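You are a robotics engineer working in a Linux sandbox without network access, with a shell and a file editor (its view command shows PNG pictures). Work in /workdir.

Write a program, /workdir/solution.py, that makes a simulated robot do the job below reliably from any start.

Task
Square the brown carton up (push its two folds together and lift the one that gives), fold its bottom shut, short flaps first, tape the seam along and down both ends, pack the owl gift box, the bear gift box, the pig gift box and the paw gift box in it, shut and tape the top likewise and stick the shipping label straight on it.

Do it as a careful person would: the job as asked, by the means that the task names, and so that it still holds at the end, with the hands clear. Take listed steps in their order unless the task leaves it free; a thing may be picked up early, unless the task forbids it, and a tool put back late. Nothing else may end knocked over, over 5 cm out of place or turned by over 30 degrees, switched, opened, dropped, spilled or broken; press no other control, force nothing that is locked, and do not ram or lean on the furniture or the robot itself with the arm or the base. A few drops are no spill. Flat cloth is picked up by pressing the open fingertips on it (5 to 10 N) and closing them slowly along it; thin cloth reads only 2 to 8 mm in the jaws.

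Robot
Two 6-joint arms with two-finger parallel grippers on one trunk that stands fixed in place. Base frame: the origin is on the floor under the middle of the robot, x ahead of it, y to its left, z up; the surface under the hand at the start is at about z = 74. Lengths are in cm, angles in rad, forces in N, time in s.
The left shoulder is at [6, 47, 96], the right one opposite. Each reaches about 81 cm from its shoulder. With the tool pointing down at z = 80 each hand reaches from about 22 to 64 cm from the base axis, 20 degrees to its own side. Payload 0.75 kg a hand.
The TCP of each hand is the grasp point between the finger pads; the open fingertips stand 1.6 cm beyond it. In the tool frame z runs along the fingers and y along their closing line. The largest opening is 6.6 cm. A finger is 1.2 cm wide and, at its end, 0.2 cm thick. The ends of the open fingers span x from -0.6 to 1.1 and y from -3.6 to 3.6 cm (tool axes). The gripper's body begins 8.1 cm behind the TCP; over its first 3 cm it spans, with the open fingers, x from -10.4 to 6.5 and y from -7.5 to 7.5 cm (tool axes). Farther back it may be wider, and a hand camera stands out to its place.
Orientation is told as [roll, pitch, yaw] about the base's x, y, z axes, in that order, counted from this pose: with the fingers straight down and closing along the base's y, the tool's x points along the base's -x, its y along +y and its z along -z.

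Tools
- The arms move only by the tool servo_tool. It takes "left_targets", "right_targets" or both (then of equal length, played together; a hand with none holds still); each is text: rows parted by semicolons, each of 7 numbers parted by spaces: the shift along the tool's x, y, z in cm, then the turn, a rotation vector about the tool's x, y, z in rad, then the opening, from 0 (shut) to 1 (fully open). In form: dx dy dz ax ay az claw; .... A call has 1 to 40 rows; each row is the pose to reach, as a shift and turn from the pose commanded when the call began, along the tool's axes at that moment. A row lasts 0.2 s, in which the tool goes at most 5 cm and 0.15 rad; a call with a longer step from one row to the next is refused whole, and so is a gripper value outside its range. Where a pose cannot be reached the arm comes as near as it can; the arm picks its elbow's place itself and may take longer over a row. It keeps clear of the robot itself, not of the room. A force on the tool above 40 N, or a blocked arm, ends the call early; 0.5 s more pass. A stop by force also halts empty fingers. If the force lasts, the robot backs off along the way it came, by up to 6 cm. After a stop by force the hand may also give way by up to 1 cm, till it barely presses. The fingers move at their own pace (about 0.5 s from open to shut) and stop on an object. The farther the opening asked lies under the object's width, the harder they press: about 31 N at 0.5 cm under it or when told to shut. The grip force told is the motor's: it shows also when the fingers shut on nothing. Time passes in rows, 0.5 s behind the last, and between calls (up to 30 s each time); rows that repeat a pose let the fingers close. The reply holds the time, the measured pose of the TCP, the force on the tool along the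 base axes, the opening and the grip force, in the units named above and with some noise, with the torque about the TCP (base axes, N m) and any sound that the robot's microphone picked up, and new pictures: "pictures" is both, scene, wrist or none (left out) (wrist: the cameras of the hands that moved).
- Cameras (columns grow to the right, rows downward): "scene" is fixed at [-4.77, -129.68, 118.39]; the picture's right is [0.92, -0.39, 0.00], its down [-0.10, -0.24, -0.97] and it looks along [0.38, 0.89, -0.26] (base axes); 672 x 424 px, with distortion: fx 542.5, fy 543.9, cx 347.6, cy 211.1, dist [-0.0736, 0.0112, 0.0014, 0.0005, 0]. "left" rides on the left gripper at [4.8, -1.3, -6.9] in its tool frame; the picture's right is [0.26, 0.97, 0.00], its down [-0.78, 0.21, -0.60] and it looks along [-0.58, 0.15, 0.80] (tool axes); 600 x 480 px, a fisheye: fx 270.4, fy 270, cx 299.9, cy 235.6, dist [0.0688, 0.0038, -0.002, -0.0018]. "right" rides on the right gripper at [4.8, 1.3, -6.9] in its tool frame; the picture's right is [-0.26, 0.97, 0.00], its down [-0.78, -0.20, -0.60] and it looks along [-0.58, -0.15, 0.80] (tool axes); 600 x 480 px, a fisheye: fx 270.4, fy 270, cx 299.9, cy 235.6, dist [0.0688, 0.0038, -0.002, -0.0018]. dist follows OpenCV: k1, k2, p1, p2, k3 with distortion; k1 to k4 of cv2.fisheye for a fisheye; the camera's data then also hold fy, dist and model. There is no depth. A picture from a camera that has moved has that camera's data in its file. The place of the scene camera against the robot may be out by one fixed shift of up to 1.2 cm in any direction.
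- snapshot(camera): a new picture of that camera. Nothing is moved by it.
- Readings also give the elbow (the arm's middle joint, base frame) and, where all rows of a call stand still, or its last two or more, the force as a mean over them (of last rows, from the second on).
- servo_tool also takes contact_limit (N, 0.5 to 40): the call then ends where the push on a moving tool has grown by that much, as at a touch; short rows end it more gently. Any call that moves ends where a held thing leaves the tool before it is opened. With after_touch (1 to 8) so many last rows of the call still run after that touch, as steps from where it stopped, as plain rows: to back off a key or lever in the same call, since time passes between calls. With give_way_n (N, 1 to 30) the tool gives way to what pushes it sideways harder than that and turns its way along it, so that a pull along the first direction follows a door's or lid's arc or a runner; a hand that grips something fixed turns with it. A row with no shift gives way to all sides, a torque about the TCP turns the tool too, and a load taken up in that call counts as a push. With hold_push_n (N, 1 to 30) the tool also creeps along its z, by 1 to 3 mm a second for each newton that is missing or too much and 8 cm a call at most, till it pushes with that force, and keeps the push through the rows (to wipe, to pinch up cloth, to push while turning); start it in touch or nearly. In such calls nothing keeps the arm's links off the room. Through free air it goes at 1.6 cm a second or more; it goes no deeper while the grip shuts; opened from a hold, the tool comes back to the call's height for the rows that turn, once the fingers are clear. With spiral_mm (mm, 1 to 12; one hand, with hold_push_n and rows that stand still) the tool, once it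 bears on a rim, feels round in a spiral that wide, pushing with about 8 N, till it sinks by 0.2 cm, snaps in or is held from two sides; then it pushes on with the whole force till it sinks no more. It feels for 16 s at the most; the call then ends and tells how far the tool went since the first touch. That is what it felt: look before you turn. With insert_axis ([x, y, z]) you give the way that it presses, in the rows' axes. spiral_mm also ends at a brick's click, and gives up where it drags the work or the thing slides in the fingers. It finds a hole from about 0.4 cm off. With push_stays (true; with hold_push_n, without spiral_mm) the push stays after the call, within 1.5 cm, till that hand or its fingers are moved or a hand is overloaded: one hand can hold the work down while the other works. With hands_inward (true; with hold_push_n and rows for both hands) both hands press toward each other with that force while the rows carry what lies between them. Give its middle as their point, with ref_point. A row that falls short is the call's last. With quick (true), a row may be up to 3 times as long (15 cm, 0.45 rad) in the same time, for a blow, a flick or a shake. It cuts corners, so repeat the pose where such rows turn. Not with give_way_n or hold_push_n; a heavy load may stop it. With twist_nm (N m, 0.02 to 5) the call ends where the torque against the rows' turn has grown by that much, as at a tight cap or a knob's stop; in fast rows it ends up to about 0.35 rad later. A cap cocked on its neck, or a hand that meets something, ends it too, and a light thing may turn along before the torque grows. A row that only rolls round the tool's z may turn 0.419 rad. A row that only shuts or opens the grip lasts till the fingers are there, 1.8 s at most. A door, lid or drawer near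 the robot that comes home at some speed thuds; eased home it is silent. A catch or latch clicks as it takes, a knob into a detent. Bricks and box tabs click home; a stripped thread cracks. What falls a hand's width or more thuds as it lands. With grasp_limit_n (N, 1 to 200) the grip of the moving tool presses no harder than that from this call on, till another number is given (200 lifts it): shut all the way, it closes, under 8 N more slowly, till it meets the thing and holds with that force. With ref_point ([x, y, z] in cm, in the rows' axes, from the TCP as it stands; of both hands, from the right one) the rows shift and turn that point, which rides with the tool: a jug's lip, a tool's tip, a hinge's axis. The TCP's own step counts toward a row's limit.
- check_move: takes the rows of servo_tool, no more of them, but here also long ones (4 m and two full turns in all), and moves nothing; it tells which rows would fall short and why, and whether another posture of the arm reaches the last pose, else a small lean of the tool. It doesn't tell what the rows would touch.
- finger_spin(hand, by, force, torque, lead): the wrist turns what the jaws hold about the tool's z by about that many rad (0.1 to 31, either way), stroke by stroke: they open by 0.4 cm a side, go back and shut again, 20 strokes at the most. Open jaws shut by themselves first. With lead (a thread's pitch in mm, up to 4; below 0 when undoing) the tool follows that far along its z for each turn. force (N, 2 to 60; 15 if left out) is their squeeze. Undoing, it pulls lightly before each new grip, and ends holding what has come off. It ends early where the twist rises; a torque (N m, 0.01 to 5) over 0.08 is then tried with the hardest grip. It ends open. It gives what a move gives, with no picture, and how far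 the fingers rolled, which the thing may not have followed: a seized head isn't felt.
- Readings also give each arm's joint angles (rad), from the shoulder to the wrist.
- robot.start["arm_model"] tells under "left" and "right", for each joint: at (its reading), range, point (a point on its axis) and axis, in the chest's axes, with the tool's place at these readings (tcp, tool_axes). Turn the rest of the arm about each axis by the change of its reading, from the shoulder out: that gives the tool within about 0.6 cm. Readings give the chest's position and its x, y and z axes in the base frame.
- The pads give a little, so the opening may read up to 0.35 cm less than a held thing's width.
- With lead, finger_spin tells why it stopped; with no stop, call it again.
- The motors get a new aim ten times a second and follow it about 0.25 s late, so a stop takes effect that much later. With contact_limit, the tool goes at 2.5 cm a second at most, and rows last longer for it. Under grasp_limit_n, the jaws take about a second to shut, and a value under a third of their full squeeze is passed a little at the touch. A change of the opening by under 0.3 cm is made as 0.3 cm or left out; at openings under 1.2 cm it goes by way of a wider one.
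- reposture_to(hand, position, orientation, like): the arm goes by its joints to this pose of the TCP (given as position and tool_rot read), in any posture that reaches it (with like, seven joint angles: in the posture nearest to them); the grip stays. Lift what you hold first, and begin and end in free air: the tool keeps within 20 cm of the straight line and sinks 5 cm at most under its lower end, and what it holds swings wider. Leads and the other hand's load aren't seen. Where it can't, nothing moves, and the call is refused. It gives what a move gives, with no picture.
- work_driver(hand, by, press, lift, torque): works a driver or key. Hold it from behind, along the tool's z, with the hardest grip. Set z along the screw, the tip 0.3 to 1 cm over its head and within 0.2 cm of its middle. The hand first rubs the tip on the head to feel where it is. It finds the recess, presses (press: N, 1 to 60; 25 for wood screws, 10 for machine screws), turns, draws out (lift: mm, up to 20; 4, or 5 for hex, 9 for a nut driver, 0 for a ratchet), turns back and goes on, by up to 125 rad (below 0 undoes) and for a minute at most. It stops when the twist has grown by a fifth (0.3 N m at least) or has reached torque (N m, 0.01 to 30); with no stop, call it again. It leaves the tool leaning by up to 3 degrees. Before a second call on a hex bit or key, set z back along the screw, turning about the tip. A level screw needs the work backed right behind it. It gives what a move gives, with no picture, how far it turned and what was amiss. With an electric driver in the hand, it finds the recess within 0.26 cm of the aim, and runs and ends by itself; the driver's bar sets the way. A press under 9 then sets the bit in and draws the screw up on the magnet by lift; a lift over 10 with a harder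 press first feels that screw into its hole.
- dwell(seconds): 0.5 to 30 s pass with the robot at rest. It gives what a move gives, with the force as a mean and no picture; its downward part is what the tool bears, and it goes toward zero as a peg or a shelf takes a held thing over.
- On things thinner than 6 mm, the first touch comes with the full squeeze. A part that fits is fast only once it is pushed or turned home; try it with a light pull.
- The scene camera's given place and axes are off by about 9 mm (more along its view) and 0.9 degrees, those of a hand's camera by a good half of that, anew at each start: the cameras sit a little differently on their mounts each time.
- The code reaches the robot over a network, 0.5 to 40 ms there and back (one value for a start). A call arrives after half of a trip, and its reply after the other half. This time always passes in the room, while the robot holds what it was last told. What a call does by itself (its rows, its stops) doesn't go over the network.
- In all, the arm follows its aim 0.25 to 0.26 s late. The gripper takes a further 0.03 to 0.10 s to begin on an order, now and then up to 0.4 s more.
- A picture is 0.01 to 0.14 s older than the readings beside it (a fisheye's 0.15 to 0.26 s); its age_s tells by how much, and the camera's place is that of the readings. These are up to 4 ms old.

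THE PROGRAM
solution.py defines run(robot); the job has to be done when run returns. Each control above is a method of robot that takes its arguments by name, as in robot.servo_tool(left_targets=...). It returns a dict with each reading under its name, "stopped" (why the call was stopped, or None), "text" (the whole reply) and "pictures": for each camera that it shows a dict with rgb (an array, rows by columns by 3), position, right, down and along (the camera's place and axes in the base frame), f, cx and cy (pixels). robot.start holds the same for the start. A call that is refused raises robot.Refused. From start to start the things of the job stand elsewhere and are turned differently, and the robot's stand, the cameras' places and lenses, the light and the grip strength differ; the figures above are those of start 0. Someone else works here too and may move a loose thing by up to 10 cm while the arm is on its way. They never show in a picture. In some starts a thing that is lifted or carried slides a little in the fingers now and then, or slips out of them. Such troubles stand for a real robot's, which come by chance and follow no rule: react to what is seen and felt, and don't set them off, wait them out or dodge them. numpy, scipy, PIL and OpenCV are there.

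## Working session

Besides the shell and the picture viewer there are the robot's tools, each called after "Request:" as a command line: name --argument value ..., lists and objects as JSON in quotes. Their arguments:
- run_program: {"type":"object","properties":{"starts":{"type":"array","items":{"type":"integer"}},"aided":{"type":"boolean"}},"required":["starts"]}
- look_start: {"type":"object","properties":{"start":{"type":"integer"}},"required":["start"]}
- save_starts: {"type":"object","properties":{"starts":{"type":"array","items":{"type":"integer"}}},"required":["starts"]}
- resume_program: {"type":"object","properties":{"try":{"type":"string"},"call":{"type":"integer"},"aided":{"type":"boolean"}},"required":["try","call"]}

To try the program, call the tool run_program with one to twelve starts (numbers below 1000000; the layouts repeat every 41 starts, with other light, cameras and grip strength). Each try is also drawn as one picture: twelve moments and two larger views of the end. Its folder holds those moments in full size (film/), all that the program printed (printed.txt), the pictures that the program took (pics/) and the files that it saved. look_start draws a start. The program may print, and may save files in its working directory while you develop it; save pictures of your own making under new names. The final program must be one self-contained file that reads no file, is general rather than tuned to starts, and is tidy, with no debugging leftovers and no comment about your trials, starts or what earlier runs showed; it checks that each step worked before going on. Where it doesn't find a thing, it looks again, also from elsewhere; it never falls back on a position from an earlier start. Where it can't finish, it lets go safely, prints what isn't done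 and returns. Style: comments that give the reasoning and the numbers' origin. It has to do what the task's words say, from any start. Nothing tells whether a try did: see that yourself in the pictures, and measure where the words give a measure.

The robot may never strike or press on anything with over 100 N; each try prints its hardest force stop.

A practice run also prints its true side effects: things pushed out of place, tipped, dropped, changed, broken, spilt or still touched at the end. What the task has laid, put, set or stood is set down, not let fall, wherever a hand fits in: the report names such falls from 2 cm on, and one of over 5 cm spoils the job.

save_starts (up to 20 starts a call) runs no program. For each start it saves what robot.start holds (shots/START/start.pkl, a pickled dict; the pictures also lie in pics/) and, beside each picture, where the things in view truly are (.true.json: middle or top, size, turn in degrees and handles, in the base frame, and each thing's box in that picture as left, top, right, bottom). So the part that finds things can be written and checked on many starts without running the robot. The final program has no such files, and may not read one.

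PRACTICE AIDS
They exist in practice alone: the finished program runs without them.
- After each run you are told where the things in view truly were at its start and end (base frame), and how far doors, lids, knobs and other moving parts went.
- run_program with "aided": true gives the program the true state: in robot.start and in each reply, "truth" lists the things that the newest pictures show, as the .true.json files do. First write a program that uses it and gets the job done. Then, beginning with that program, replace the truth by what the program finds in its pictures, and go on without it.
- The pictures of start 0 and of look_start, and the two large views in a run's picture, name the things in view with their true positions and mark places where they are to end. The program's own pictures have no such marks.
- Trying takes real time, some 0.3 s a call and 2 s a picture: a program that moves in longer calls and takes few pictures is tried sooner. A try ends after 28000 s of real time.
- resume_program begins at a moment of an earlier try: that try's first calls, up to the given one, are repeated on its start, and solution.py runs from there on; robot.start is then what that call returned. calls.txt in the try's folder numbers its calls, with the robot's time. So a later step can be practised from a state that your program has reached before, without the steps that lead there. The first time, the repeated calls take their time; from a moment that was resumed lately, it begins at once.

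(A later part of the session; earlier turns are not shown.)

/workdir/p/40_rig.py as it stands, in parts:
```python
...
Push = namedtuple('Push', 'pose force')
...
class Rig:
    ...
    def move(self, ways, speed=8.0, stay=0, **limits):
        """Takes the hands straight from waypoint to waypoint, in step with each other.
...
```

```bash
cd /workdir && cat p/60_eyes.py && cat mk.py dev_job.py dev_log.py
```

```text
# ---- Finding things

# The bounds of each thing's colour less the table's, measured under many lights.
WHITE = (-0.26, 0.0, 0.3), (0.02, 0.22, 9)
PAINTS = {'carton': ((-0.1, -0.9, -1.5), (0.45, -0.09, 1)), 'gun': ((0.42, -0.2, -2), (9, 0.3, 1)),
          'feeder': WHITE, 'label': WHITE,
          'owl': ((-9, 0.0, -2), (-0.27, 0.22, 1)), 'bear': ((-0.2, -9, -1), (0.16, -0.29, 1)),
          'pig': ((0.05, 0.07, -0.6), (0.36, 0.2, 1)), 'paw': ((-0.08, 0.22, -1.2), (0.3, 9, 1))}

# How far off a thing may be: shifts and turns, and for a carton also its skew and its four flaps.
ON_TABLE = vec(1.2, 1.2, 0.03, 0.1, 0.1, 6)
STANDING = vec(1.2, 1.2, 0.15, 0.7, 0.7, 5, 3, 12, 12, 12, 12)
LYING = vec(1.5, 2.5, 0.3, 0.2, 0.2, 6, 8, 3, 3, 3, 3)
IN_HAND = vec(0.4, 0.15, 0.4, 1.5, 7, 1.5)
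# How far off the robot may be: a camera on its mount, each joint's zero and the arm's foot; and
# what the joints' play adds to that in any one picture.
MOUNT = {'scene': vec(0.7, 0.7, 1.1, 0.7, 0.7, 0.7), **dict.fromkeys(SIDES, vec(0.3, 0.3, 0.4, 0.4, 0.4, 0.4))}
FAULTS = vec(1.2, 1.2, 1.2, 3, 2, 2, 0.6, 0.6, 0.6)
PLAY = vec(0.15, 0.15, 0.15, 0.3, 0.3, 0.3)

Guess = namedtuple('Guess', 'merit thing')  # a merit of 1 is what a right guess usually has


def best_of(*guesses):
    return max(guesses, key=lambda guess: guess.merit)


def shown(view, mask, thing, poses, scale=1.0):
    """For each pose, the share of the thing's painted parts that lies on the mask. What can't be
    seen counts a third."""
    points = np.vstack([apply(part.pose, part.half * lattice(
        *(np.linspace(-0.8, 0.8, int(1.2 + np.sqrt(1.5 * h))) for h in part.half))) for part in thing.painted])
    points = points.mean(0) + scale * (points - points.mean(0))
    return view.sample(np.where(view.clear, mask - 1 / 3, 0), view.project(apply(poses, points))).mean(-1) + 1 / 3


def likely_poses(view, mask, thing, xs, ys, turns):
    """The few places where the thing's shape best matches a patch of its colour: the patch fills
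    the shape, but not the shape enlarged."""
    middle = place(thing.pose @ at(*np.mean([place(part.pose) for part in thing.painted], 0)))
    spots = lattice(xs, ys, [middle[2]])
    spots = spots[view.sample(ndimage.maximum_filter(mask, 15), view.project(spots)) > 0.5]
    poses = (at(*spots.T)[:, None] @ rz(turns) @ at(*-middle) @ thing.pose).reshape(-1, 4, 4)
    scores = np.concatenate([2 * shown(view, mask, thing, some) - shown(view, mask, thing, some, 1.5)
                             for some in np.array_split(poses, len(poses) // 9000 + 1)])
    for _ in range(8):
        if scores.max(initial=0) > 0.5:
            best = poses[scores.argmax()]
            scores[(norm(place(poses) - place(best)) < 5) & (np.abs(wrap(yaw(poses) - yaw(best))) < 19)] = 0
            yield best


class Eyes:
    def __init__(self, rig):
        self.rig, self.scene = rig, rig.scene
        self.mounts = dict.fromkeys(MOUNT, np.zeros(6))
        self.views = [self.view(camera, rig.robot.start) for camera in (LEFT, RIGHT, 'scene')]
        # Each camera's colour cast is told by the table, which fills most of the arms' reach.
        self.casts = {}
        for view in self.views:
            pixels = view.project(lattice(range(32, 60), range(-62, 30), [TABLE]))
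            colours = view.sample(view.colour, pixels)[view.sample(view.clear, pixels) > 0.9]
            self.casts[view.camera] = np.median(colours[colours[:, 1] > np.percentile(colours[:, 1], 30)], 0)

    def view(self, camera, reply=None):
        picture = (reply or self.rig.robot.snapshot(camera=camera))['pictures'][camera]
        view = View(camera, picture, np.vstack([hand.bulk() for hand in self.rig.hands.values()]))
        view.given, view.reading = view.pose, camera in SIDES and self.rig.hands[camera].reading
        view.pose = self.true_camera(view, {})
        return view

    def true_camera(self, view, changes):
        """Where a picture was taken from, by the calibration with these changes."""
        camera = view.camera
        pose = view.given @ from_steps(self.mounts[camera] + changes.get((camera, 'mount'), 0))
        if camera not in SIDES:
            return pose
        faults = self.rig.hands[camera].faults + changes.get((camera, 'faults'), 0)
        return truly(camera, view.reading, faults) @ inv(view.reading) @ pose

    @lru_cache(maxsize=8)
    def mask(self, view, name):
        """The pixels of a thing's colour. A gift box is a patch of white and its own colour; that
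        and the label are filled in where they bear print."""
        def painted(paint):
            return (cv2.inRange(view.colour, *PAINTS[paint] + self.casts[view.camera]) > 0) & view.clear

        own, white = painted(name), painted('label')
        mask = np.float32(own)
        if name not in ('carton', 'gun'):
            patches = ndimage.label(ndimage.binary_closing(own | white, iterations=2))[0]
            sizes, owns, whites = (np.bincount(patches.ravel(), np.ravel(part)) for part in (patches > 0, own, white))
            mask[:] = 0
            for patch in np.flatnonzero((sizes > 100) & (owns > 0.04 * sizes) & (whites > 0.1 * sizes)):
                hull = cv2.convexHull(cv2.findNonZero(np.uint8(patches == patch)))
                inside = cv2.fillConvexPoly(0 * mask, hull, 1)
                around = cv2.dilate(inside, None, iterations=3) > 0
                if name not in GIFT_SIZES or name == max(GIFT_SIZES, key=lambda g: painted(g)[around].sum()):
                    mask = np.maximum(mask, inside)
        return cv2.GaussianBlur(mask, (0, 0), 2)

    def fit(self, views, things, doubts, frame=None):
        """Fits things to pictures. `doubts` names the unknowns and gives their spreads.

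        Each picture's evidence is kept apart, so that it can be taken anew once the others have
        narrowed the search. Returns the things, all changes, and how well the pictures agree.
        """
        ends = np.cumsum([len(doubt) for doubt in doubts.values()])
        others = self.scene.blocks(*things)

        def unpacked(values):
            changes = dict(zip(doubts, np.split(values, ends)))
            return {name: thing.varied(changes[name], at(*place(thing.pose)) if frame is None else frame)
                    for name, thing in things.items()}, changes

        def model(view, values):
            varied, changes = unpacked(values[6:])
            return self.true_camera(view, changes) @ from_steps(values[:6]), varied.values()

        evidence = {None: (np.diag(np.concatenate(list(doubts.values())) ** -2.0), np.zeros(ends[-1]))}
        sight, match = {}, {}
        for view in views + views * (len(views) > 1):
            evidence.pop(view, None)
            weight, pull = map(sum, zip(*evidence.values()))
            play = PLAY if view.camera in SIDES else PLAY * (1, 1, 1, 0.2, 0.2, 0.2)
            mean, spread, sight[view], match[view] = fit_outline(
                view, partial(model, view), others, np.r_[0 * play, np.linalg.solve(weight, pull)],
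                block_diag(np.diag(play ** 2), inv(weight)), self.rig.random)
            if match[view] > 0.35:
                sure = inv(spread[6:, 6:])
                evidence[view] = sure - weight, sure @ mean[6:] - pull
        weight, pull = map(sum, zip(*evidence.values()))
        seen = sum(sight.values())
        agreement = sum(sight[view] * match[view] for view in views) / max(seen, 0.4 + 0.5 * seen)
        return (*unpacked(np.linalg.solve(weight, pull)), agreement)

    def tried(self, views, name, thing, doubt, frame=None):
        """How good a guess turns out, by its edges and its colour, and the thing as fitted."""
        things, _, agreement = self.fit(views, {name: thing}, {name: doubt}, frame)
        thing = things[name]
        colour = max(shown(view, self.mask(view, name), thing, thing.pose) for view in views)
        return Guess(agreement / thing.CLEAR * min(0.7 + 0.5 * colour, 1), thing)

    def searched(self, view, name, thing, doubt, *grid):
        return best_of(Guess(0, thing), *(self.tried([view], name, thing.but(pose=pose), doubt)
                                          for pose in likely_poses(view, self.mask(view, name), thing, *grid)))

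    def glance(self, name, *cameras, doubt=None):
        """Finds a thing anew from where the cameras are, also if someone has moved it."""
        thing = self.scene.things[name]
        if doubt is None:
            doubt = STANDING if isinstance(thing, Carton) else ON_TABLE
        self.rig.wait(0.5)  # pictures are up to 0.3 s old
        views = [self.view(camera) for camera in cameras]
        guess = self.tried(views, name, thing, doubt)
        if guess.merit < 0.9:
            x, y, _ = place(thing.pose)[:, None] + np.arange(-16, 17)
            thing = self.searched(views[0], name, thing, doubt, x, y, np.arange(-40, 41, 10)).thing
            guess = best_of(guess, self.tried(views, name, thing, doubt))
        if guess.merit > 0.7:
            self.scene.things[name] = guess.thing
        return guess.merit > 0.7

    def aim(self, side, target, distance, slope, azimuth=None):
        plan = plan_look(self.scene, self.rig.hands[side], self.rig.hands[OTHER[side]].bulk(),
                         target, distance, slope, azimuth)
        if plan.room > 0.5:
            self.rig.travel(side, plan.path[0], 1.0)
        return plan.choice.azimuth

    def find(self, name, side, distance=26, slope=65, doubt=None):
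        """Goes to look at a thing; where it isn't found, from farther off and from elsewhere."""
        target = np.mean([place(block.pose) for block in self.scene.things[name].blocks()], 0)
        self.rig.rest(OTHER[side])
        azimuth = None
        for farther, turn in ((0, 50), (8, -100), (12, 50), (16, 0)):
            azimuth = self.aim(side, target, distance + farther, slope, azimuth) + turn
            if self.glance(name, side, 'scene', doubt=doubt):
                return self.scene.things[name]
        raise Trouble(f'the {name} is not found')

    def grip_on(self, side, name, thing, grip, *cameras):
        """The hand's pose in the frame of what it holds, as seen."""
        self.rig.wait(0.5)
        tip, views = self.rig.hands[side].now, [self.view(camera) for camera in cameras]
        merit, held = self.tried(views, name, thing.but(pose=tip @ inv(grip)), IN_HAND, tip @ inv(PAD))
        return inv(held.pose) @ tip if merit > 0.6 else grip

    def survey(self):
        """Finds the things, and calibrates the robot by seeing them from many postures."""
        shapes = {'carton': Flat(at(z=TABLE)), 'gun': Gun(at(z=TABLE + Gun.HEIGHT)),
                  'feeder': Feeder(at(z=TABLE + Feeder.HEIGHT)),
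                  **{name: Gift(at(z=TABLE + size[2] / 2), size) for name, size in GIFT_SIZES.items()}}
        best, fresh = dict.fromkeys(shapes, Guess(0, None)), self.views[:2]
        for count, (x, y) in enumerate(lattice((40, 52, 30), (22, 0, -22, -55))):
            side = RIGHT if y < 0 else LEFT
            self.rig.rest(OTHER[side])
            self.aim(side, (x, y, TABLE), 40, 80)
            for view, (name, shape) in itertools.product(fresh + [self.still_view(side)], shapes.items()):
                turns = np.arange(0, shape.PERIOD, 10) - shape.PERIOD / 2
                best[name] = best_of(best[name], self.searched(
                    view, name, shape, ON_TABLE, range(20, 72), range(-85, 45), turns))
            fresh, missing = [], [name for name, guess in best.items() if guess.merit < 0.9 - count / 60]
            if count >= 3 and not missing:
                break
        expect(not missing, 'not found: ' + ', '.join(missing))
        self.scene.things.update({name: guess.thing for name, guess in best.items()})
        map_table(self.scene, self.views)
        for side in (RIGHT, LEFT):
            self.rig.rest(OTHER[side])
            for pose in plan_tour(self.scene, side, self.rig.hands[OTHER[side]].bulk(), self.rig.random):
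                self.rig.travel(side, pose, 1.0)
                self.still_view(side)
        self.calibrate()
        map_table(self.scene, self.views)

    def still_view(self, side):
        self.rig.wait(0.5)
        self.views.append(self.view(side))
        return self.views[-1]

    def calibrate(self):
        doubts = {**dict.fromkeys(self.scene.things, ON_TABLE * (2, 2, 1, 1, 1, 1)),
                  **{(camera, 'mount'): doubt for camera, doubt in MOUNT.items()},
                  **{(side, 'faults'): FAULTS for side in SIDES}}
        things, changes, agreement = self.fit(self.views, self.scene.things, doubts)
        expect(agreement > 0.55, 'the pictures of the table do not agree')
        self.scene.things.update(things)
        for view in self.views:
            view.pose = self.true_camera(view, changes)
        for camera in MOUNT:
            self.mounts[camera] = self.mounts[camera] + changes[camera, 'mount']
        for side, hand in self.rig.hands.items():
            hand.correct(changes[side, 'faults'])


"""mk.py [final] | mk.py [from=RUN:STEP] [last=K] [rescue=1] [quiet=1] [add=file]"""
import sys, glob, pickle, zlib, py_compile
A = dict(a.split('=') if '=' in a else (a, 1) for a in sys.argv[1:])
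s = ''.join(open(f).read() for f in sorted(glob.glob('/workdir/p/[1-8]*.py')))
if 'final' not in A:
    res, first = None, 0
    if 'from' in A:
        r, first = A['from'].split(':'); d = glob.glob(f'/workdir/runs/{r}*')[0]; S = pickle.load(open(d + '/log.pkl', 'rb'))['states'][int(first)]
        res = zlib.compress(pickle.dumps(S)); print('resume', d.split('/')[-1], 'call', S['call'])
    s += ''.join(open('/workdir/' + f).read() for f in ['truth.py', 'dev_log.py', 'dev_job.py'] + ([A['add']] if 'add' in A else []))
    s += f"\nRESUME = {res!r}\nFIRST, LAST, RESCUE, QUIET = {first}, {A.get('last', 99)}, {A.get('rescue', 0)}, {A.get('quiet', 0)}\n"
open('/workdir/solution.py', 'w').write(s); py_compile.compile('/workdir/solution.py', doraise=True)


# ======== DEV: truth comparison, resume ========
DEV.n = 0
class Proxy:
    def __init__(s, robot): s.robot, s.start, s.Refused = robot, robot.start, robot.Refused
    def __getattr__(s, k):
        def call(**kw):
            r = getattr(s.robot, k)(**kw); DEV.n += 1
            if k == 'snapshot': note(r)
            return r
        return call
def truth_of(name, guess, age=1.0):
    T = {k: v for k, v in DEV.T.items() if v['t'] > DEV.t - age}
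    try: return true_thing(T, 'flat' if isinstance(guess, Flat) else name, guess)
    except Exception as e: say('truth?', repr(e))
def off(th, tr):
    if tr is None: return '(no truth) at', np.r_[place(th.pose), yaw(th.pose)]
    per = 90 if isinstance(th, Gift) and th.half[0] == th.half[1] else th.PERIOD
    r = ['err', np.r_[place(th.pose) - place(tr.pose), wrap(yaw(th.pose) - yaw(tr.pose), per)]]
    if isinstance(th, Carton): r += [np.r_[th.skew - tr.skew, th.flaps - tr.flaps].round().astype(int), 'true', np.r_[place(tr.pose), yaw(tr.pose)], np.r_[tr.skew, tr.flaps].round().astype(int)]
    return r
_view, _tried, _glance, _grip_on, _survey, _approach, _grip, _press = Eyes.view, Eyes.tried, Eyes.glance, Eyes.grip_on, Eyes.survey, Job.approach, Rig.grip, Rig.press
def view(self, camera, reply=None):
    v = _view(self, camera, reply); v.crc = zlib.crc32(np.ascontiguousarray(v.rgb).tobytes()); DEV.views = getattr(DEV, 'views', [])[-5:] + [v]; return v
def tried(self, *a, **k):
    g = _tried(self, *a, **k); DEV.merits = getattr(DEV, 'merits', []) + [g.merit]; return g
def record(self, kind, name, cameras, before, after, **more):
    tr = truth_of(name, after)
    DEV.looks.append(dict(kind=kind, name=name, t=DEV.t, before=vars(before), cls=type(before).__name__, after=vars(after), true=tr and vars(tr), views=[(v.camera, v.crc, v.pose) for v in DEV.views[-len(cameras):]],
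        arms=np.vstack([h.bulk() for h in self.rig.hands.values()]), others=[tuple(b) for b in self.scene.blocks(name)], casts=self.casts, **more))
    return tr
def glance(self, name, *cameras, **k):
    before, DEV.merits = self.scene.things[name], []
    ok = _glance(self, name, *cameras, **k); th = self.scene.things[name]
    tr = record(self, 'glance', name, cameras, before, th, **k)
    bad = tr is not None and (not ok or apart(th.pose, tr.pose)[0] > .7 or isinstance(th, Carton) and np.abs(np.r_[th.flaps - tr.flaps, 2 * (th.skew - tr.skew)]).max() > 6)
    if bad or not ok or not QUIET or isinstance(th, Carton) and (not near(before.pose, th.pose, .7, 2) or np.abs(before.flaps - th.flaps).max() > 4):
        say('#%d' % (len(DEV.looks) - 1), 'BAD' if bad else 'see' if ok else 'MISS', name, ''.join(c[0] for c in cameras), max(DEV.merits[0], DEV.merits[-1]), *off(th, tr))
    if bad and RESCUE: self.scene.things[name] = tr; return True
    return ok
def grip_on(self, side, name, thing, grip, *cameras, **k):
    g = _grip_on(self, side, name, thing, grip, *cameras, **k); tip = self.rig.hands[side].now; th = thing.but(pose=tip @ inv(g))
    tr = record(self, 'grip', name, cameras, thing.but(pose=tip @ inv(grip)), th, tip=tip)
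    if name == 'gun' or not QUIET or not near(g, grip, .5, 4) or DEV.merits[-1] < .7:
        say('#%d grip' % (len(DEV.looks) - 1), name, DEV.merits[-1], to_steps(inv(g) @ grip), *(('roller err', place(th.pose @ at(*Gun.ROLLER)) - place(tr.pose @ at(*Gun.ROLLER))) if tr and name == 'gun' else ()))
    return g
def survey(self):
    _survey(self)
    say('faults', *[h.faults for h in self.rig.hands.values()]); say(*[x for k, th in self.scene.things.items() for x in (k, off(th, truth_of(k, th, 999))[1])])
def approach(self, *a):
    plans = _approach(self, *a)
    for p in plans:
        if p.room < (.5 if QUIET else 1): say('  ', tell(p))
    return plans
def grip(self, side, claw, *a):
    w = _grip(self, side, claw, *a)
    if claw == 0 and not QUIET: say('  width', w, 'miss', self.hands[side].miss)
    return w
def press(self, side, pose, *a):
    f = _press(self, side, pose, *a)
    if not QUIET or apart(f, pose)[0] > .6: say('  press', side, place(f) - place(pose))
    return f
Eyes.view, Eyes.tried, Eyes.glance, Eyes.grip_on, Eyes.survey, Job.approach, Rig.grip, Rig.press = view, tried, glance, grip_on, survey, approach, grip, press
def freeze(x): return (type(x).__name__, {k: v for k, v in vars(x).items() if k != 'parts'}) if isinstance(x, Thing) else x
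def thaw(x):
    if not isinstance(x, tuple): return x
    if x[0] == 'Gift': return Gift(x[1]['pose'], 2 * x[1]['half'])
    t = object.__new__(globals()[x[0]]); vars(t).update(x[1]); return t
KEPT = ('squaring', 'taping', 'packing', 'packer', 'needed')
def save(job):
    return dict(call=DEV.n, t=DEV.t, things={k: freeze(v) for k, v in job.things.items()}, map=(job.scene.edge, job.scene.bare), eyes=(dict(job.eyes.mounts), job.eyes.casts), job={k: freeze(getattr(job, k)) for k in KEPT},
        hands={s: {k: v for k, v in vars(h).items() if k != 'load'} for s, h in job.rig.hands.items()})
def restore(job, S):
    DEV.n = S['call']; job.things.update({k: thaw(v) for k, v in S['things'].items()}); job.scene.edge, job.scene.bare = S['map']; job.eyes.mounts, job.eyes.casts = S['eyes']
    for k, v in S['job'].items(): setattr(job, k, thaw(v))
    for s, h in job.rig.hands.items(): vars(h).update(S['hands'][s])
_steps = Job.steps
def steps(job):
    if RESUME: restore(job, pickle.loads(zlib.decompress(RESUME)))
    def wrapped(k, title, step):
        def go():
            DEV.states.setdefault(k, save(job)); say('==', k, title, 'call', DEV.n)
            try: step()
            except Trouble as e: say('TROUBLE', e, '<', ' '.join(f'{f.name}:{f.lineno}' for f in traceback.extract_tb(e.__traceback__)[1:-1])); raise
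        return title, go
    return [wrapped(k, *s) for k, s in enumerate(_steps(job)) if FIRST <= k <= LAST]
Job.steps = steps
_run = run
def run(robot): dev_run(Proxy(robot), _run)


# ======== DEV: logging ========
import pickle, time as _time, traceback, zlib
np.set_printoptions(suppress=True, linewidth=200, precision=2)
DEV = SimpleNamespace(T={}, t=0.0, shots=[], calls=[], looks=[], out=[], t0=_time.time(), states={})
def say(*a):
    DEV.out.append('%5.0f ' % DEV.t + ' '.join(str(x.round(1)) if isinstance(x, np.ndarray) else '%.2f' % x if isinstance(x, float) else str(x) for x in a))
def note(reply):
    DEV.t = reply.get('t', DEV.t)
    t = reply.get('truth') or []
    DEV.T = {**DEV.T, **{x['name']: dict(x, t=DEV.t) for x in (t['things'] if isinstance(t, dict) else t)}}
    slim = {k: v for k, v in reply.items() if k not in ('pictures', 'truth', 'text', 'arm_model')}
    slim = DEV.last = {**getattr(DEV, 'last', {}), **slim}
    for c, p in (reply.get('pictures') or {}).items():
        DEV.shots.append(dict(camera=c, crc=zlib.crc32(np.ascontiguousarray(p['rgb']).tobytes()), reply=slim, T=DEV.T))
    return slim
_take = Rig.take
def take(self, reply):
    _take(self, reply)
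    DEV.calls.append((note(reply), {s: (h.aim, h.now, h.force) for s, h in self.hands.items()}))
    if reply.get('stopped') and 'as much as was asked' not in reply['stopped']: say('STOP', reply['stopped'][:150])
    if reply.get('heard'): say('heard', reply['heard'])
    return reply
Rig.take = take
def dev_run(robot, main):
    note(robot.start)
    try: main(robot)
    except BaseException: say(traceback.format_exc()[-900:])
    say('real %.0f s, %d calls, %d pictures' % (_time.time() - DEV.t0, len(DEV.calls), len(DEV.shots)))
    open('out.txt', 'w').write('\n'.join(DEV.out) + '\n')
    pickle.dump({k: getattr(DEV, k) for k in ('shots', 'calls', 'looks', 'states')}, open('log.pkl', 'wb'))
```

```bash
cd /workdir && cat p/30_things.py && cat > dry_more.py <<'E'
def _press(side, pose, force, within=2, rig=job.rig):
    rig.move({side: [Push(pose, force)]}); return pose
job.rig.press = _press
E
export OMP_NUM_THREADS=1 OPENBLAS_NUM_THREADS=1; time python3 dry.py "[0,9]"
```

```text
# ==== The things ==================================================================================
# Their measures were taken from the things themselves.

TABLE = 74.0

# A block is a solid cuboid. Balls whose depth is under `bare` may touch it.
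Block = namedtuple('Block', 'pose half bare', defaults=[-1.0])


def gap_to_block(bulk, block):
    out = np.abs(apply(inv(block.pose), bulk[..., :3])) - block.half
    deepest = np.maximum(np.maximum(out[..., 0], out[..., 1]), out[..., 2])
    gaps = norm(np.maximum(out, 0)) + np.minimum(deepest, 0) - bulk[..., 3]
    return np.where(bulk[..., 4] < block.bare, 99, gaps).min(-1)


def worked_on(blocks, bare):
    return [block._replace(bare=bare) for block in blocks]


def filling(half, radius):
    """Balls that line a cuboid from within, its corners included."""
    inner = np.maximum(np.asarray(half) - 0.6 * radius, 0)
    grid = lattice(*(np.linspace(-h, h, int(np.ceil(h / radius / 1.3)) + 1) for h in inner))
    return balls(grid[np.isclose(np.abs(grid), inner).any(1)], radius)


def dashed(corners, step):
    """A closed line through the corners, cut into dashes [n, 2, 3] of about that length."""
    points = np.vstack([np.linspace(a, b, int(norm(b - a) / step + 0.6) or 1, endpoint=False)
                        for a, b in zip(corners, np.roll(corners, -1, 0))])
    return np.stack([points, np.roll(points, -1, 0)], 1)


def rectangle(pose, x, y, step=0.8):
    return dashed(apply(pose, [(x, y, 0), (-x, y, 0), (-x, -y, 0), (x, -y, 0)]), step)


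def circle(centre, radius):
    return dashed(centre + place(rz(np.arange(0, 360, 12)) @ at(radius)), np.inf)


def faces_of(block, step):
    """The rims of a block's six faces."""
    turns = [rx(0), rx(180), rx(90), rx(-90), ry(90), ry(-90)]
    sizes = [np.abs(block.half @ turn[:3, :3]) for turn in turns]
    return [rectangle(block.pose @ turn @ at(z=z), x, y, step) for turn, (x, y, z) in zip(turns, sizes)]


def outline_of(*rims):
    """The dashes of these rims; of two that lie on each other, only one."""
    dashes = np.concatenate(rims)
    middles = dashes.mean(1)
    return dashes[~np.tril(norm(middles[:, None] - middles) < 0.15, -1).any(1)]


class Thing:
    """Something with a pose. Its blocks (`parts`), the edges that can be seen on it (`outline`) and
    the blocks that bear its colour (`painted`) are given in its own frame."""
    parts = ()
    painted = property(lambda self: self.parts)
    PERIOD = 180  # turned by so much, it looks the same
    CLEAR = 0.8  # about this share of its outline shows as edges in a picture

    def __init__(self, pose):
        self.pose = pose

    def but(self, **changes):
        twin = object.__new__(type(self))
        vars(twin).update(vars(self), **changes)
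        return twin

    def blocks(self):
        return [part._replace(pose=self.pose @ part.pose) for part in self.parts]

    def varied(self, change, frame):
        """The thing shifted and turned by six numbers, in the given frame."""
        return self.but(pose=frame @ from_steps(change[:6]) @ inv(frame) @ self.pose)


GIFT_SIZES = {'owl': (9.2, 5.4, 4.2), 'bear': (7.0, 5.0, 3.2),
              'pig': (5.2, 5.2, 3.4), 'paw': (5.2, 5.2, 2.8)}


class Gift(Thing):
    """A gift box. Its frame is at its middle, with z up."""

    def __init__(self, pose, size):
        super().__init__(pose)
        self.half = vec(*size) / 2
        self.parts = [Block(at(), self.half)]
        self.bulk = filling(self.half, 0.9)
        x, y, z = self.half
        self.outline = outline_of(*faces_of(self.parts[0], 0.7), rectangle(at(z=z), 0.88 * x, 0.88 * y))


class Label(Thing):
    """The label. Its frame is at the middle of the end that overhangs the feeder, with x along it."""
    HALF = vec(5.7, 3.8, 0.05)
    parts, outline = [Block(at(HALF[0]), HALF)], rectangle(at(HALF[0]), *HALF[:2])
    bulk = moved(at(HALF[0]), filling(HALF, 1.0))


class Feeder(Thing):
    """The feeder with the label on it, in the label's frame."""
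    HEIGHT, PERIOD = 7.5, 360
    parts = [Block(at(8.7, 0, -3.8), vec(5.4, 5.9, 3.7)), *Label.parts]
    painted, outline = Label.parts, outline_of(Label.outline, *faces_of(parts[0], 1.0))


class Gun(Thing):
    """The tape gun. Its frame is at the middle of the handle, with x toward the nose and z along
    the roll's axis, which is upright while it lies on the table."""
    HEIGHT, WEIGHT, PERIOD, CLEAR = 2.9, 4.0, 360, 0.7
    BALANCE, HUB, ROLLER = vec(11, 1.5, 0), vec(12.7, 2.47, 0), vec(23.45, -3.3, 0)
    parts = [Block(at(0.28), vec(6.15, 1.0, 1.45)), Block(at(21, -1), vec(4.0, 3.6, 2.7)),
             Block(at(*HUB), vec(5.1, 2.7, 2.6)), Block(at(*HUB), vec(2.7, 5.1, 2.6))]
    painted = [parts[0], Block(at(*HUB + 2.7 * Z), vec(2.8, 2.8, 0))]
    outline = outline_of(*faces_of(parts[0], 1.0), circle(HUB + 2.7 * Z, 3.55),
                         circle(HUB + 2.4 * Z, 5.3), circle(HUB - 2.4 * Z, 5.3))
    bulk = np.vstack([balls(lattice((-4.5, -1, 2.5), [0], [0]), 1.9),
                      balls(HUB + place(rz(np.arange(0, 360, 60)) @ at(3)), 3.0),
                      balls([(19.5, -1, 0), (22.5, -2.3, 0), (22.5, 0.5, 0)], 2.7)])


# The carton: half its inner length and width, its walls' height from crease to crease, the length
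# of a flap, and the board's thickness.
LENGTH, WIDTH, WALL, FLAP, BOARD = 11.0, 8.0, 10.1, 8.0, 0.35
DEPTH = WALL / 2 + FLAP  # from the middle of a wall to the end of its flap
SHORT, LONG = (0, 1), (2, 3)  # the flaps at +x and -x, and at -y and +y


class Flat(Thing):
    """The carton as it comes. Its frame is on the table under the middle of its lower long wall,
    with x toward the top flaps and y toward the left fold."""
    MIDDLE, HALF = at(0, -WIDTH, 0.6), vec(DEPTH, LENGTH + WIDTH, 0.6)
    parts = [Block(MIDDLE, HALF)]
    bulk = moved(MIDDLE, filling(HALF, 1.0))
    outline = rectangle(MIDDLE @ rx(-1) @ at(z=0.2), *HALF[:2])  # the right fold stands a little higher


class Carton(Thing):
    """The squared carton. Its frame is in the middle of the rim that is worked on, level with the
    long flaps' creases, with x along the seam and z out of the carton.

    `flaps` are the angles of that rim's flaps, 0 when straight and 90 when shut. `floored` says
    that the other end is shut, `skew` by how much the walls are out of square.
    """
    HALVES = WIDTH, WIDTH, LENGTH, LENGTH

    def __init__(self, pose, flaps=(0, 0, 0, 0), floored=False, skew=0.0):
        super().__init__(pose)
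        self.flaps, self.floored, self.skew = vec(*flaps), floored, skew

    @property
    def height(self):
        return WALL + (BOARD / 2 if self.floored else FLAP)

    def standing(self, x, y, azimuth):
        return self.but(pose=at(x, y, TABLE + self.height) @ rz(azimuth))

    def with_flaps(self, pair, angle):
        flaps = self.flaps.copy()
        flaps[list(pair)] = angle
        return self.but(flaps=flaps)

    @property
    def creases(self):
        """A frame at the middle of each flap's crease: x points inward, z out of the carton.
        The short flaps are creased one board lower, so that the long ones can lie on them."""
        ends = rz(vec(180, 0)) @ at(-LENGTH) @ rz(self.skew) @ at(-BOARD / 2, 0, -BOARD)
        sides = rz(vec(90, -90) + self.skew) @ at(-WIDTH) @ rz(-self.skew) @ at(-BOARD / 2)
        return np.concatenate([ends, sides])

    @property
    def parts(self):
        """The four flaps, then the four walls."""
        creases, down = self.creases, self.height / 2
        flaps, walls = creases @ ry(self.flaps) @ at(z=FLAP / 2), creases @ at(z=-down)
        return ([Block(p, vec(BOARD / 2, h, FLAP / 2)) for p, h in zip(flaps, self.HALVES)]
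                + [Block(p, vec(BOARD / 2, h, down)) for p, h in zip(walls, self.HALVES)])

    def panels(self, step):
        """The rims of the flaps, which are cut 0.25 cm narrow, and of the walls."""
        rims = []
        for crease, angle, half, low in zip(self.creases, self.flaps, self.HALVES, (BOARD, BOARD, 0, 0)):
            down = self.height / 2 - low
            rims += [rectangle(crease @ ry(angle) @ at(z=FLAP / 2) @ ry(-90), FLAP / 2, half - 0.25, step),
                     rectangle(crease @ at(z=-down) @ ry(-90), down, half + BOARD / 2, step)]
        return rims

    @property
    def outline(self):
        return np.concatenate(self.panels(1.0))

    @property
    def painted(self):
        return self.panels(6.0)

    def varied(self, change, frame):
        return super().varied(change, frame).but(skew=self.skew + change[6], flaps=self.flaps + change[7:])

    @property
    def bulk(self):
        top = FLAP * max(0, cos(self.flaps).max())
        half = vec(LENGTH + BOARD, WIDTH + BOARD, (top + self.height) / 2)
        return moved(at(z=top - half[2]), filling(half, 2.5))


# ==== The room that is left =======================================================================

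# The robot's own bench, the arms' feet and the post behind them.
FIXED = [Block(at(-2.5, 0, 80.3), vec(20.5, 60, 3)), Block(at(-22, 3, 125), vec(5, 9, 45)),
         Block(at(5, 47, 88), vec(9, 9, 5)), Block(at(5, -47, 88), vec(9, 9, 5))]
TABLE_TOP = Block(at(50, 0, TABLE - 50), vec(200, 200, 50))
MAP_X, MAP_Y = np.arange(10, 95, 0.5), np.arange(-95, 70, 0.5)

# One way of doing a step: the hand and its waypoints, the least clearance on the way, how much is
# wrong with it in all, the balls that it sweeps, and the values of the options that it took.
Plan = namedtuple('Plan', 'side path room cost swept choice')


def least_room(plans):
    return min(plan.room for plan in plans)


class Scene:
    """What is known of the table: the job's things, its near edge, and where else it is bare."""

    def __init__(self):
        self.things = {}
        self.edge = vec(0, 17)  # x = edge[0] * y + edge[1]
        # Distance from the nearest foreign thing. Until the table has been seen it is taken to
        # be covered with them, about 20 cm high.
        self.bare = np.full((len(MAP_X), len(MAP_Y)), -9.0)

    def blocks(self, *left_out):
        return [block for name, thing in self.things.items() if name not in left_out
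                for block in thing.blocks()]

    def without(self, *names, **added):
        scene = Scene()
        scene.edge, scene.bare = self.edge, self.bare
        scene.things = {name: thing for name, thing in self.things.items() if name not in names} | added
        return scene

    def inside_edge(self, points):
        return points[..., 0] - np.polyval(self.edge, points[..., 1])

    def gap_to_foreign(self, bulk):
        """Of foreign things only the ground is known. They are taken to rise from it at 2 in 1,
        which is steeper than the leaflet that leans behind the work."""
        i = np.clip((bulk[..., 0] - MAP_X[0]) * 2, 0, len(MAP_X) - 1).astype(int)
        j = np.clip((bulk[..., 1] - MAP_Y[0]) * 2, 0, len(MAP_Y) - 1).astype(int)
        rise = np.maximum(bulk[..., 2] - TABLE - 2, 0)
        return (0.9 * self.bare[i, j] + 0.45 * rise - bulk[..., 3]).min(-1)

    def gaps(self, bulk, blocks, bare=3.0):
        """Clearances of a set of balls, one for each obstacle, along the last axis."""
        blocks = [TABLE_TOP._replace(bare=bare), *FIXED, *blocks]
        gaps = [self.gap_to_foreign(bulk), *(gap_to_block(bulk, block) for block in blocks)]
        return np.stack(np.broadcast_arrays(*gaps), -1)

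    def ranked(self, side, paths, claw, blocks, choices, cost=0.0, load=NOTHING, beside=NOTHING,
               enough=2.0, count=1):
        """The best few of the paths. Each clearance under `enough` adds to an option's cost.

        `beside` are the other arm's balls. Options are looked at in the order of what their
        joints alone cost, until none that is left can be better.
        """
        joints, span = posture(side, paths)
        jumps = np.abs(np.diff(joints, axis=1)).max((1, 2), initial=0) > 120
        slack = np.where(jumps, -9, joint_room(joints, span).min(1))
        floor = np.ravel(cost) + np.maximum(enough - slack, 0) ** 2
        order, plans = np.argsort(floor), []
        for first in range(0, len(order), 24):
            batch = order[first:first + 24]
            if len(plans) == count and floor[batch[0]] >= plans[-1].cost - 0.3:
                break
            bulk = arm_bulk(side, joints[batch], claw, load)
            these = [b._replace(pose=b.pose[batch]) if b.pose.ndim == 4 else b for b in blocks]
            gaps = np.column_stack([self.gaps(bulk, these).min(1),
                                    gap_to_itself(bulk, load).min(1),
                                    gap_between(bulk, beside).min(1)])
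            costs = floor[batch] + (np.maximum(enough - gaps, 0) ** 2).sum(1)
            plans += [Plan(side, paths[i], min(slack[i], gaps[k].min()), costs[k], bulk[k],
                           SimpleNamespace(**{name: v[i, 0] for name, v in vars(choices).items()}))
                      for k, i in enumerate(batch)]
            plans = sorted(plans, key=lambda plan: plan.cost)[:count]
        return plans

    def best(self, *args, **kwargs):
        return self.ranked(*args, **kwargs)[0]


def tightened(plan, room, enough=2.0):
    """The plan with one more clearance taken into account."""
    return plan._replace(room=min(plan.room, room), cost=plan.cost + max(enough - room, 0) ** 2)


def best_pair(lefts, rights):
    """Of two hands' plans, played together, the pair that goes best. Each arm may be 1 cm from
    where it is read, so they keep 1 cm more from each other than from things."""
    pairs = [(left, tightened(right, gap_between(left.swept, right.swept).min() - 1))
             for left in lefts for right in rights]
    return min(pairs, key=lambda pair: pair[0].cost + pair[1].cost)


0 left 379s cpu 13: TROUBLE 7 a pose is out of the right arm's reach < tape travel route
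9 left 382s cpu 16: TROUBLE 7 a pose is out of the right arm's reach < tape travel route
real	0m16.553s
user	0m28.898s
sys	0m0.319s
```

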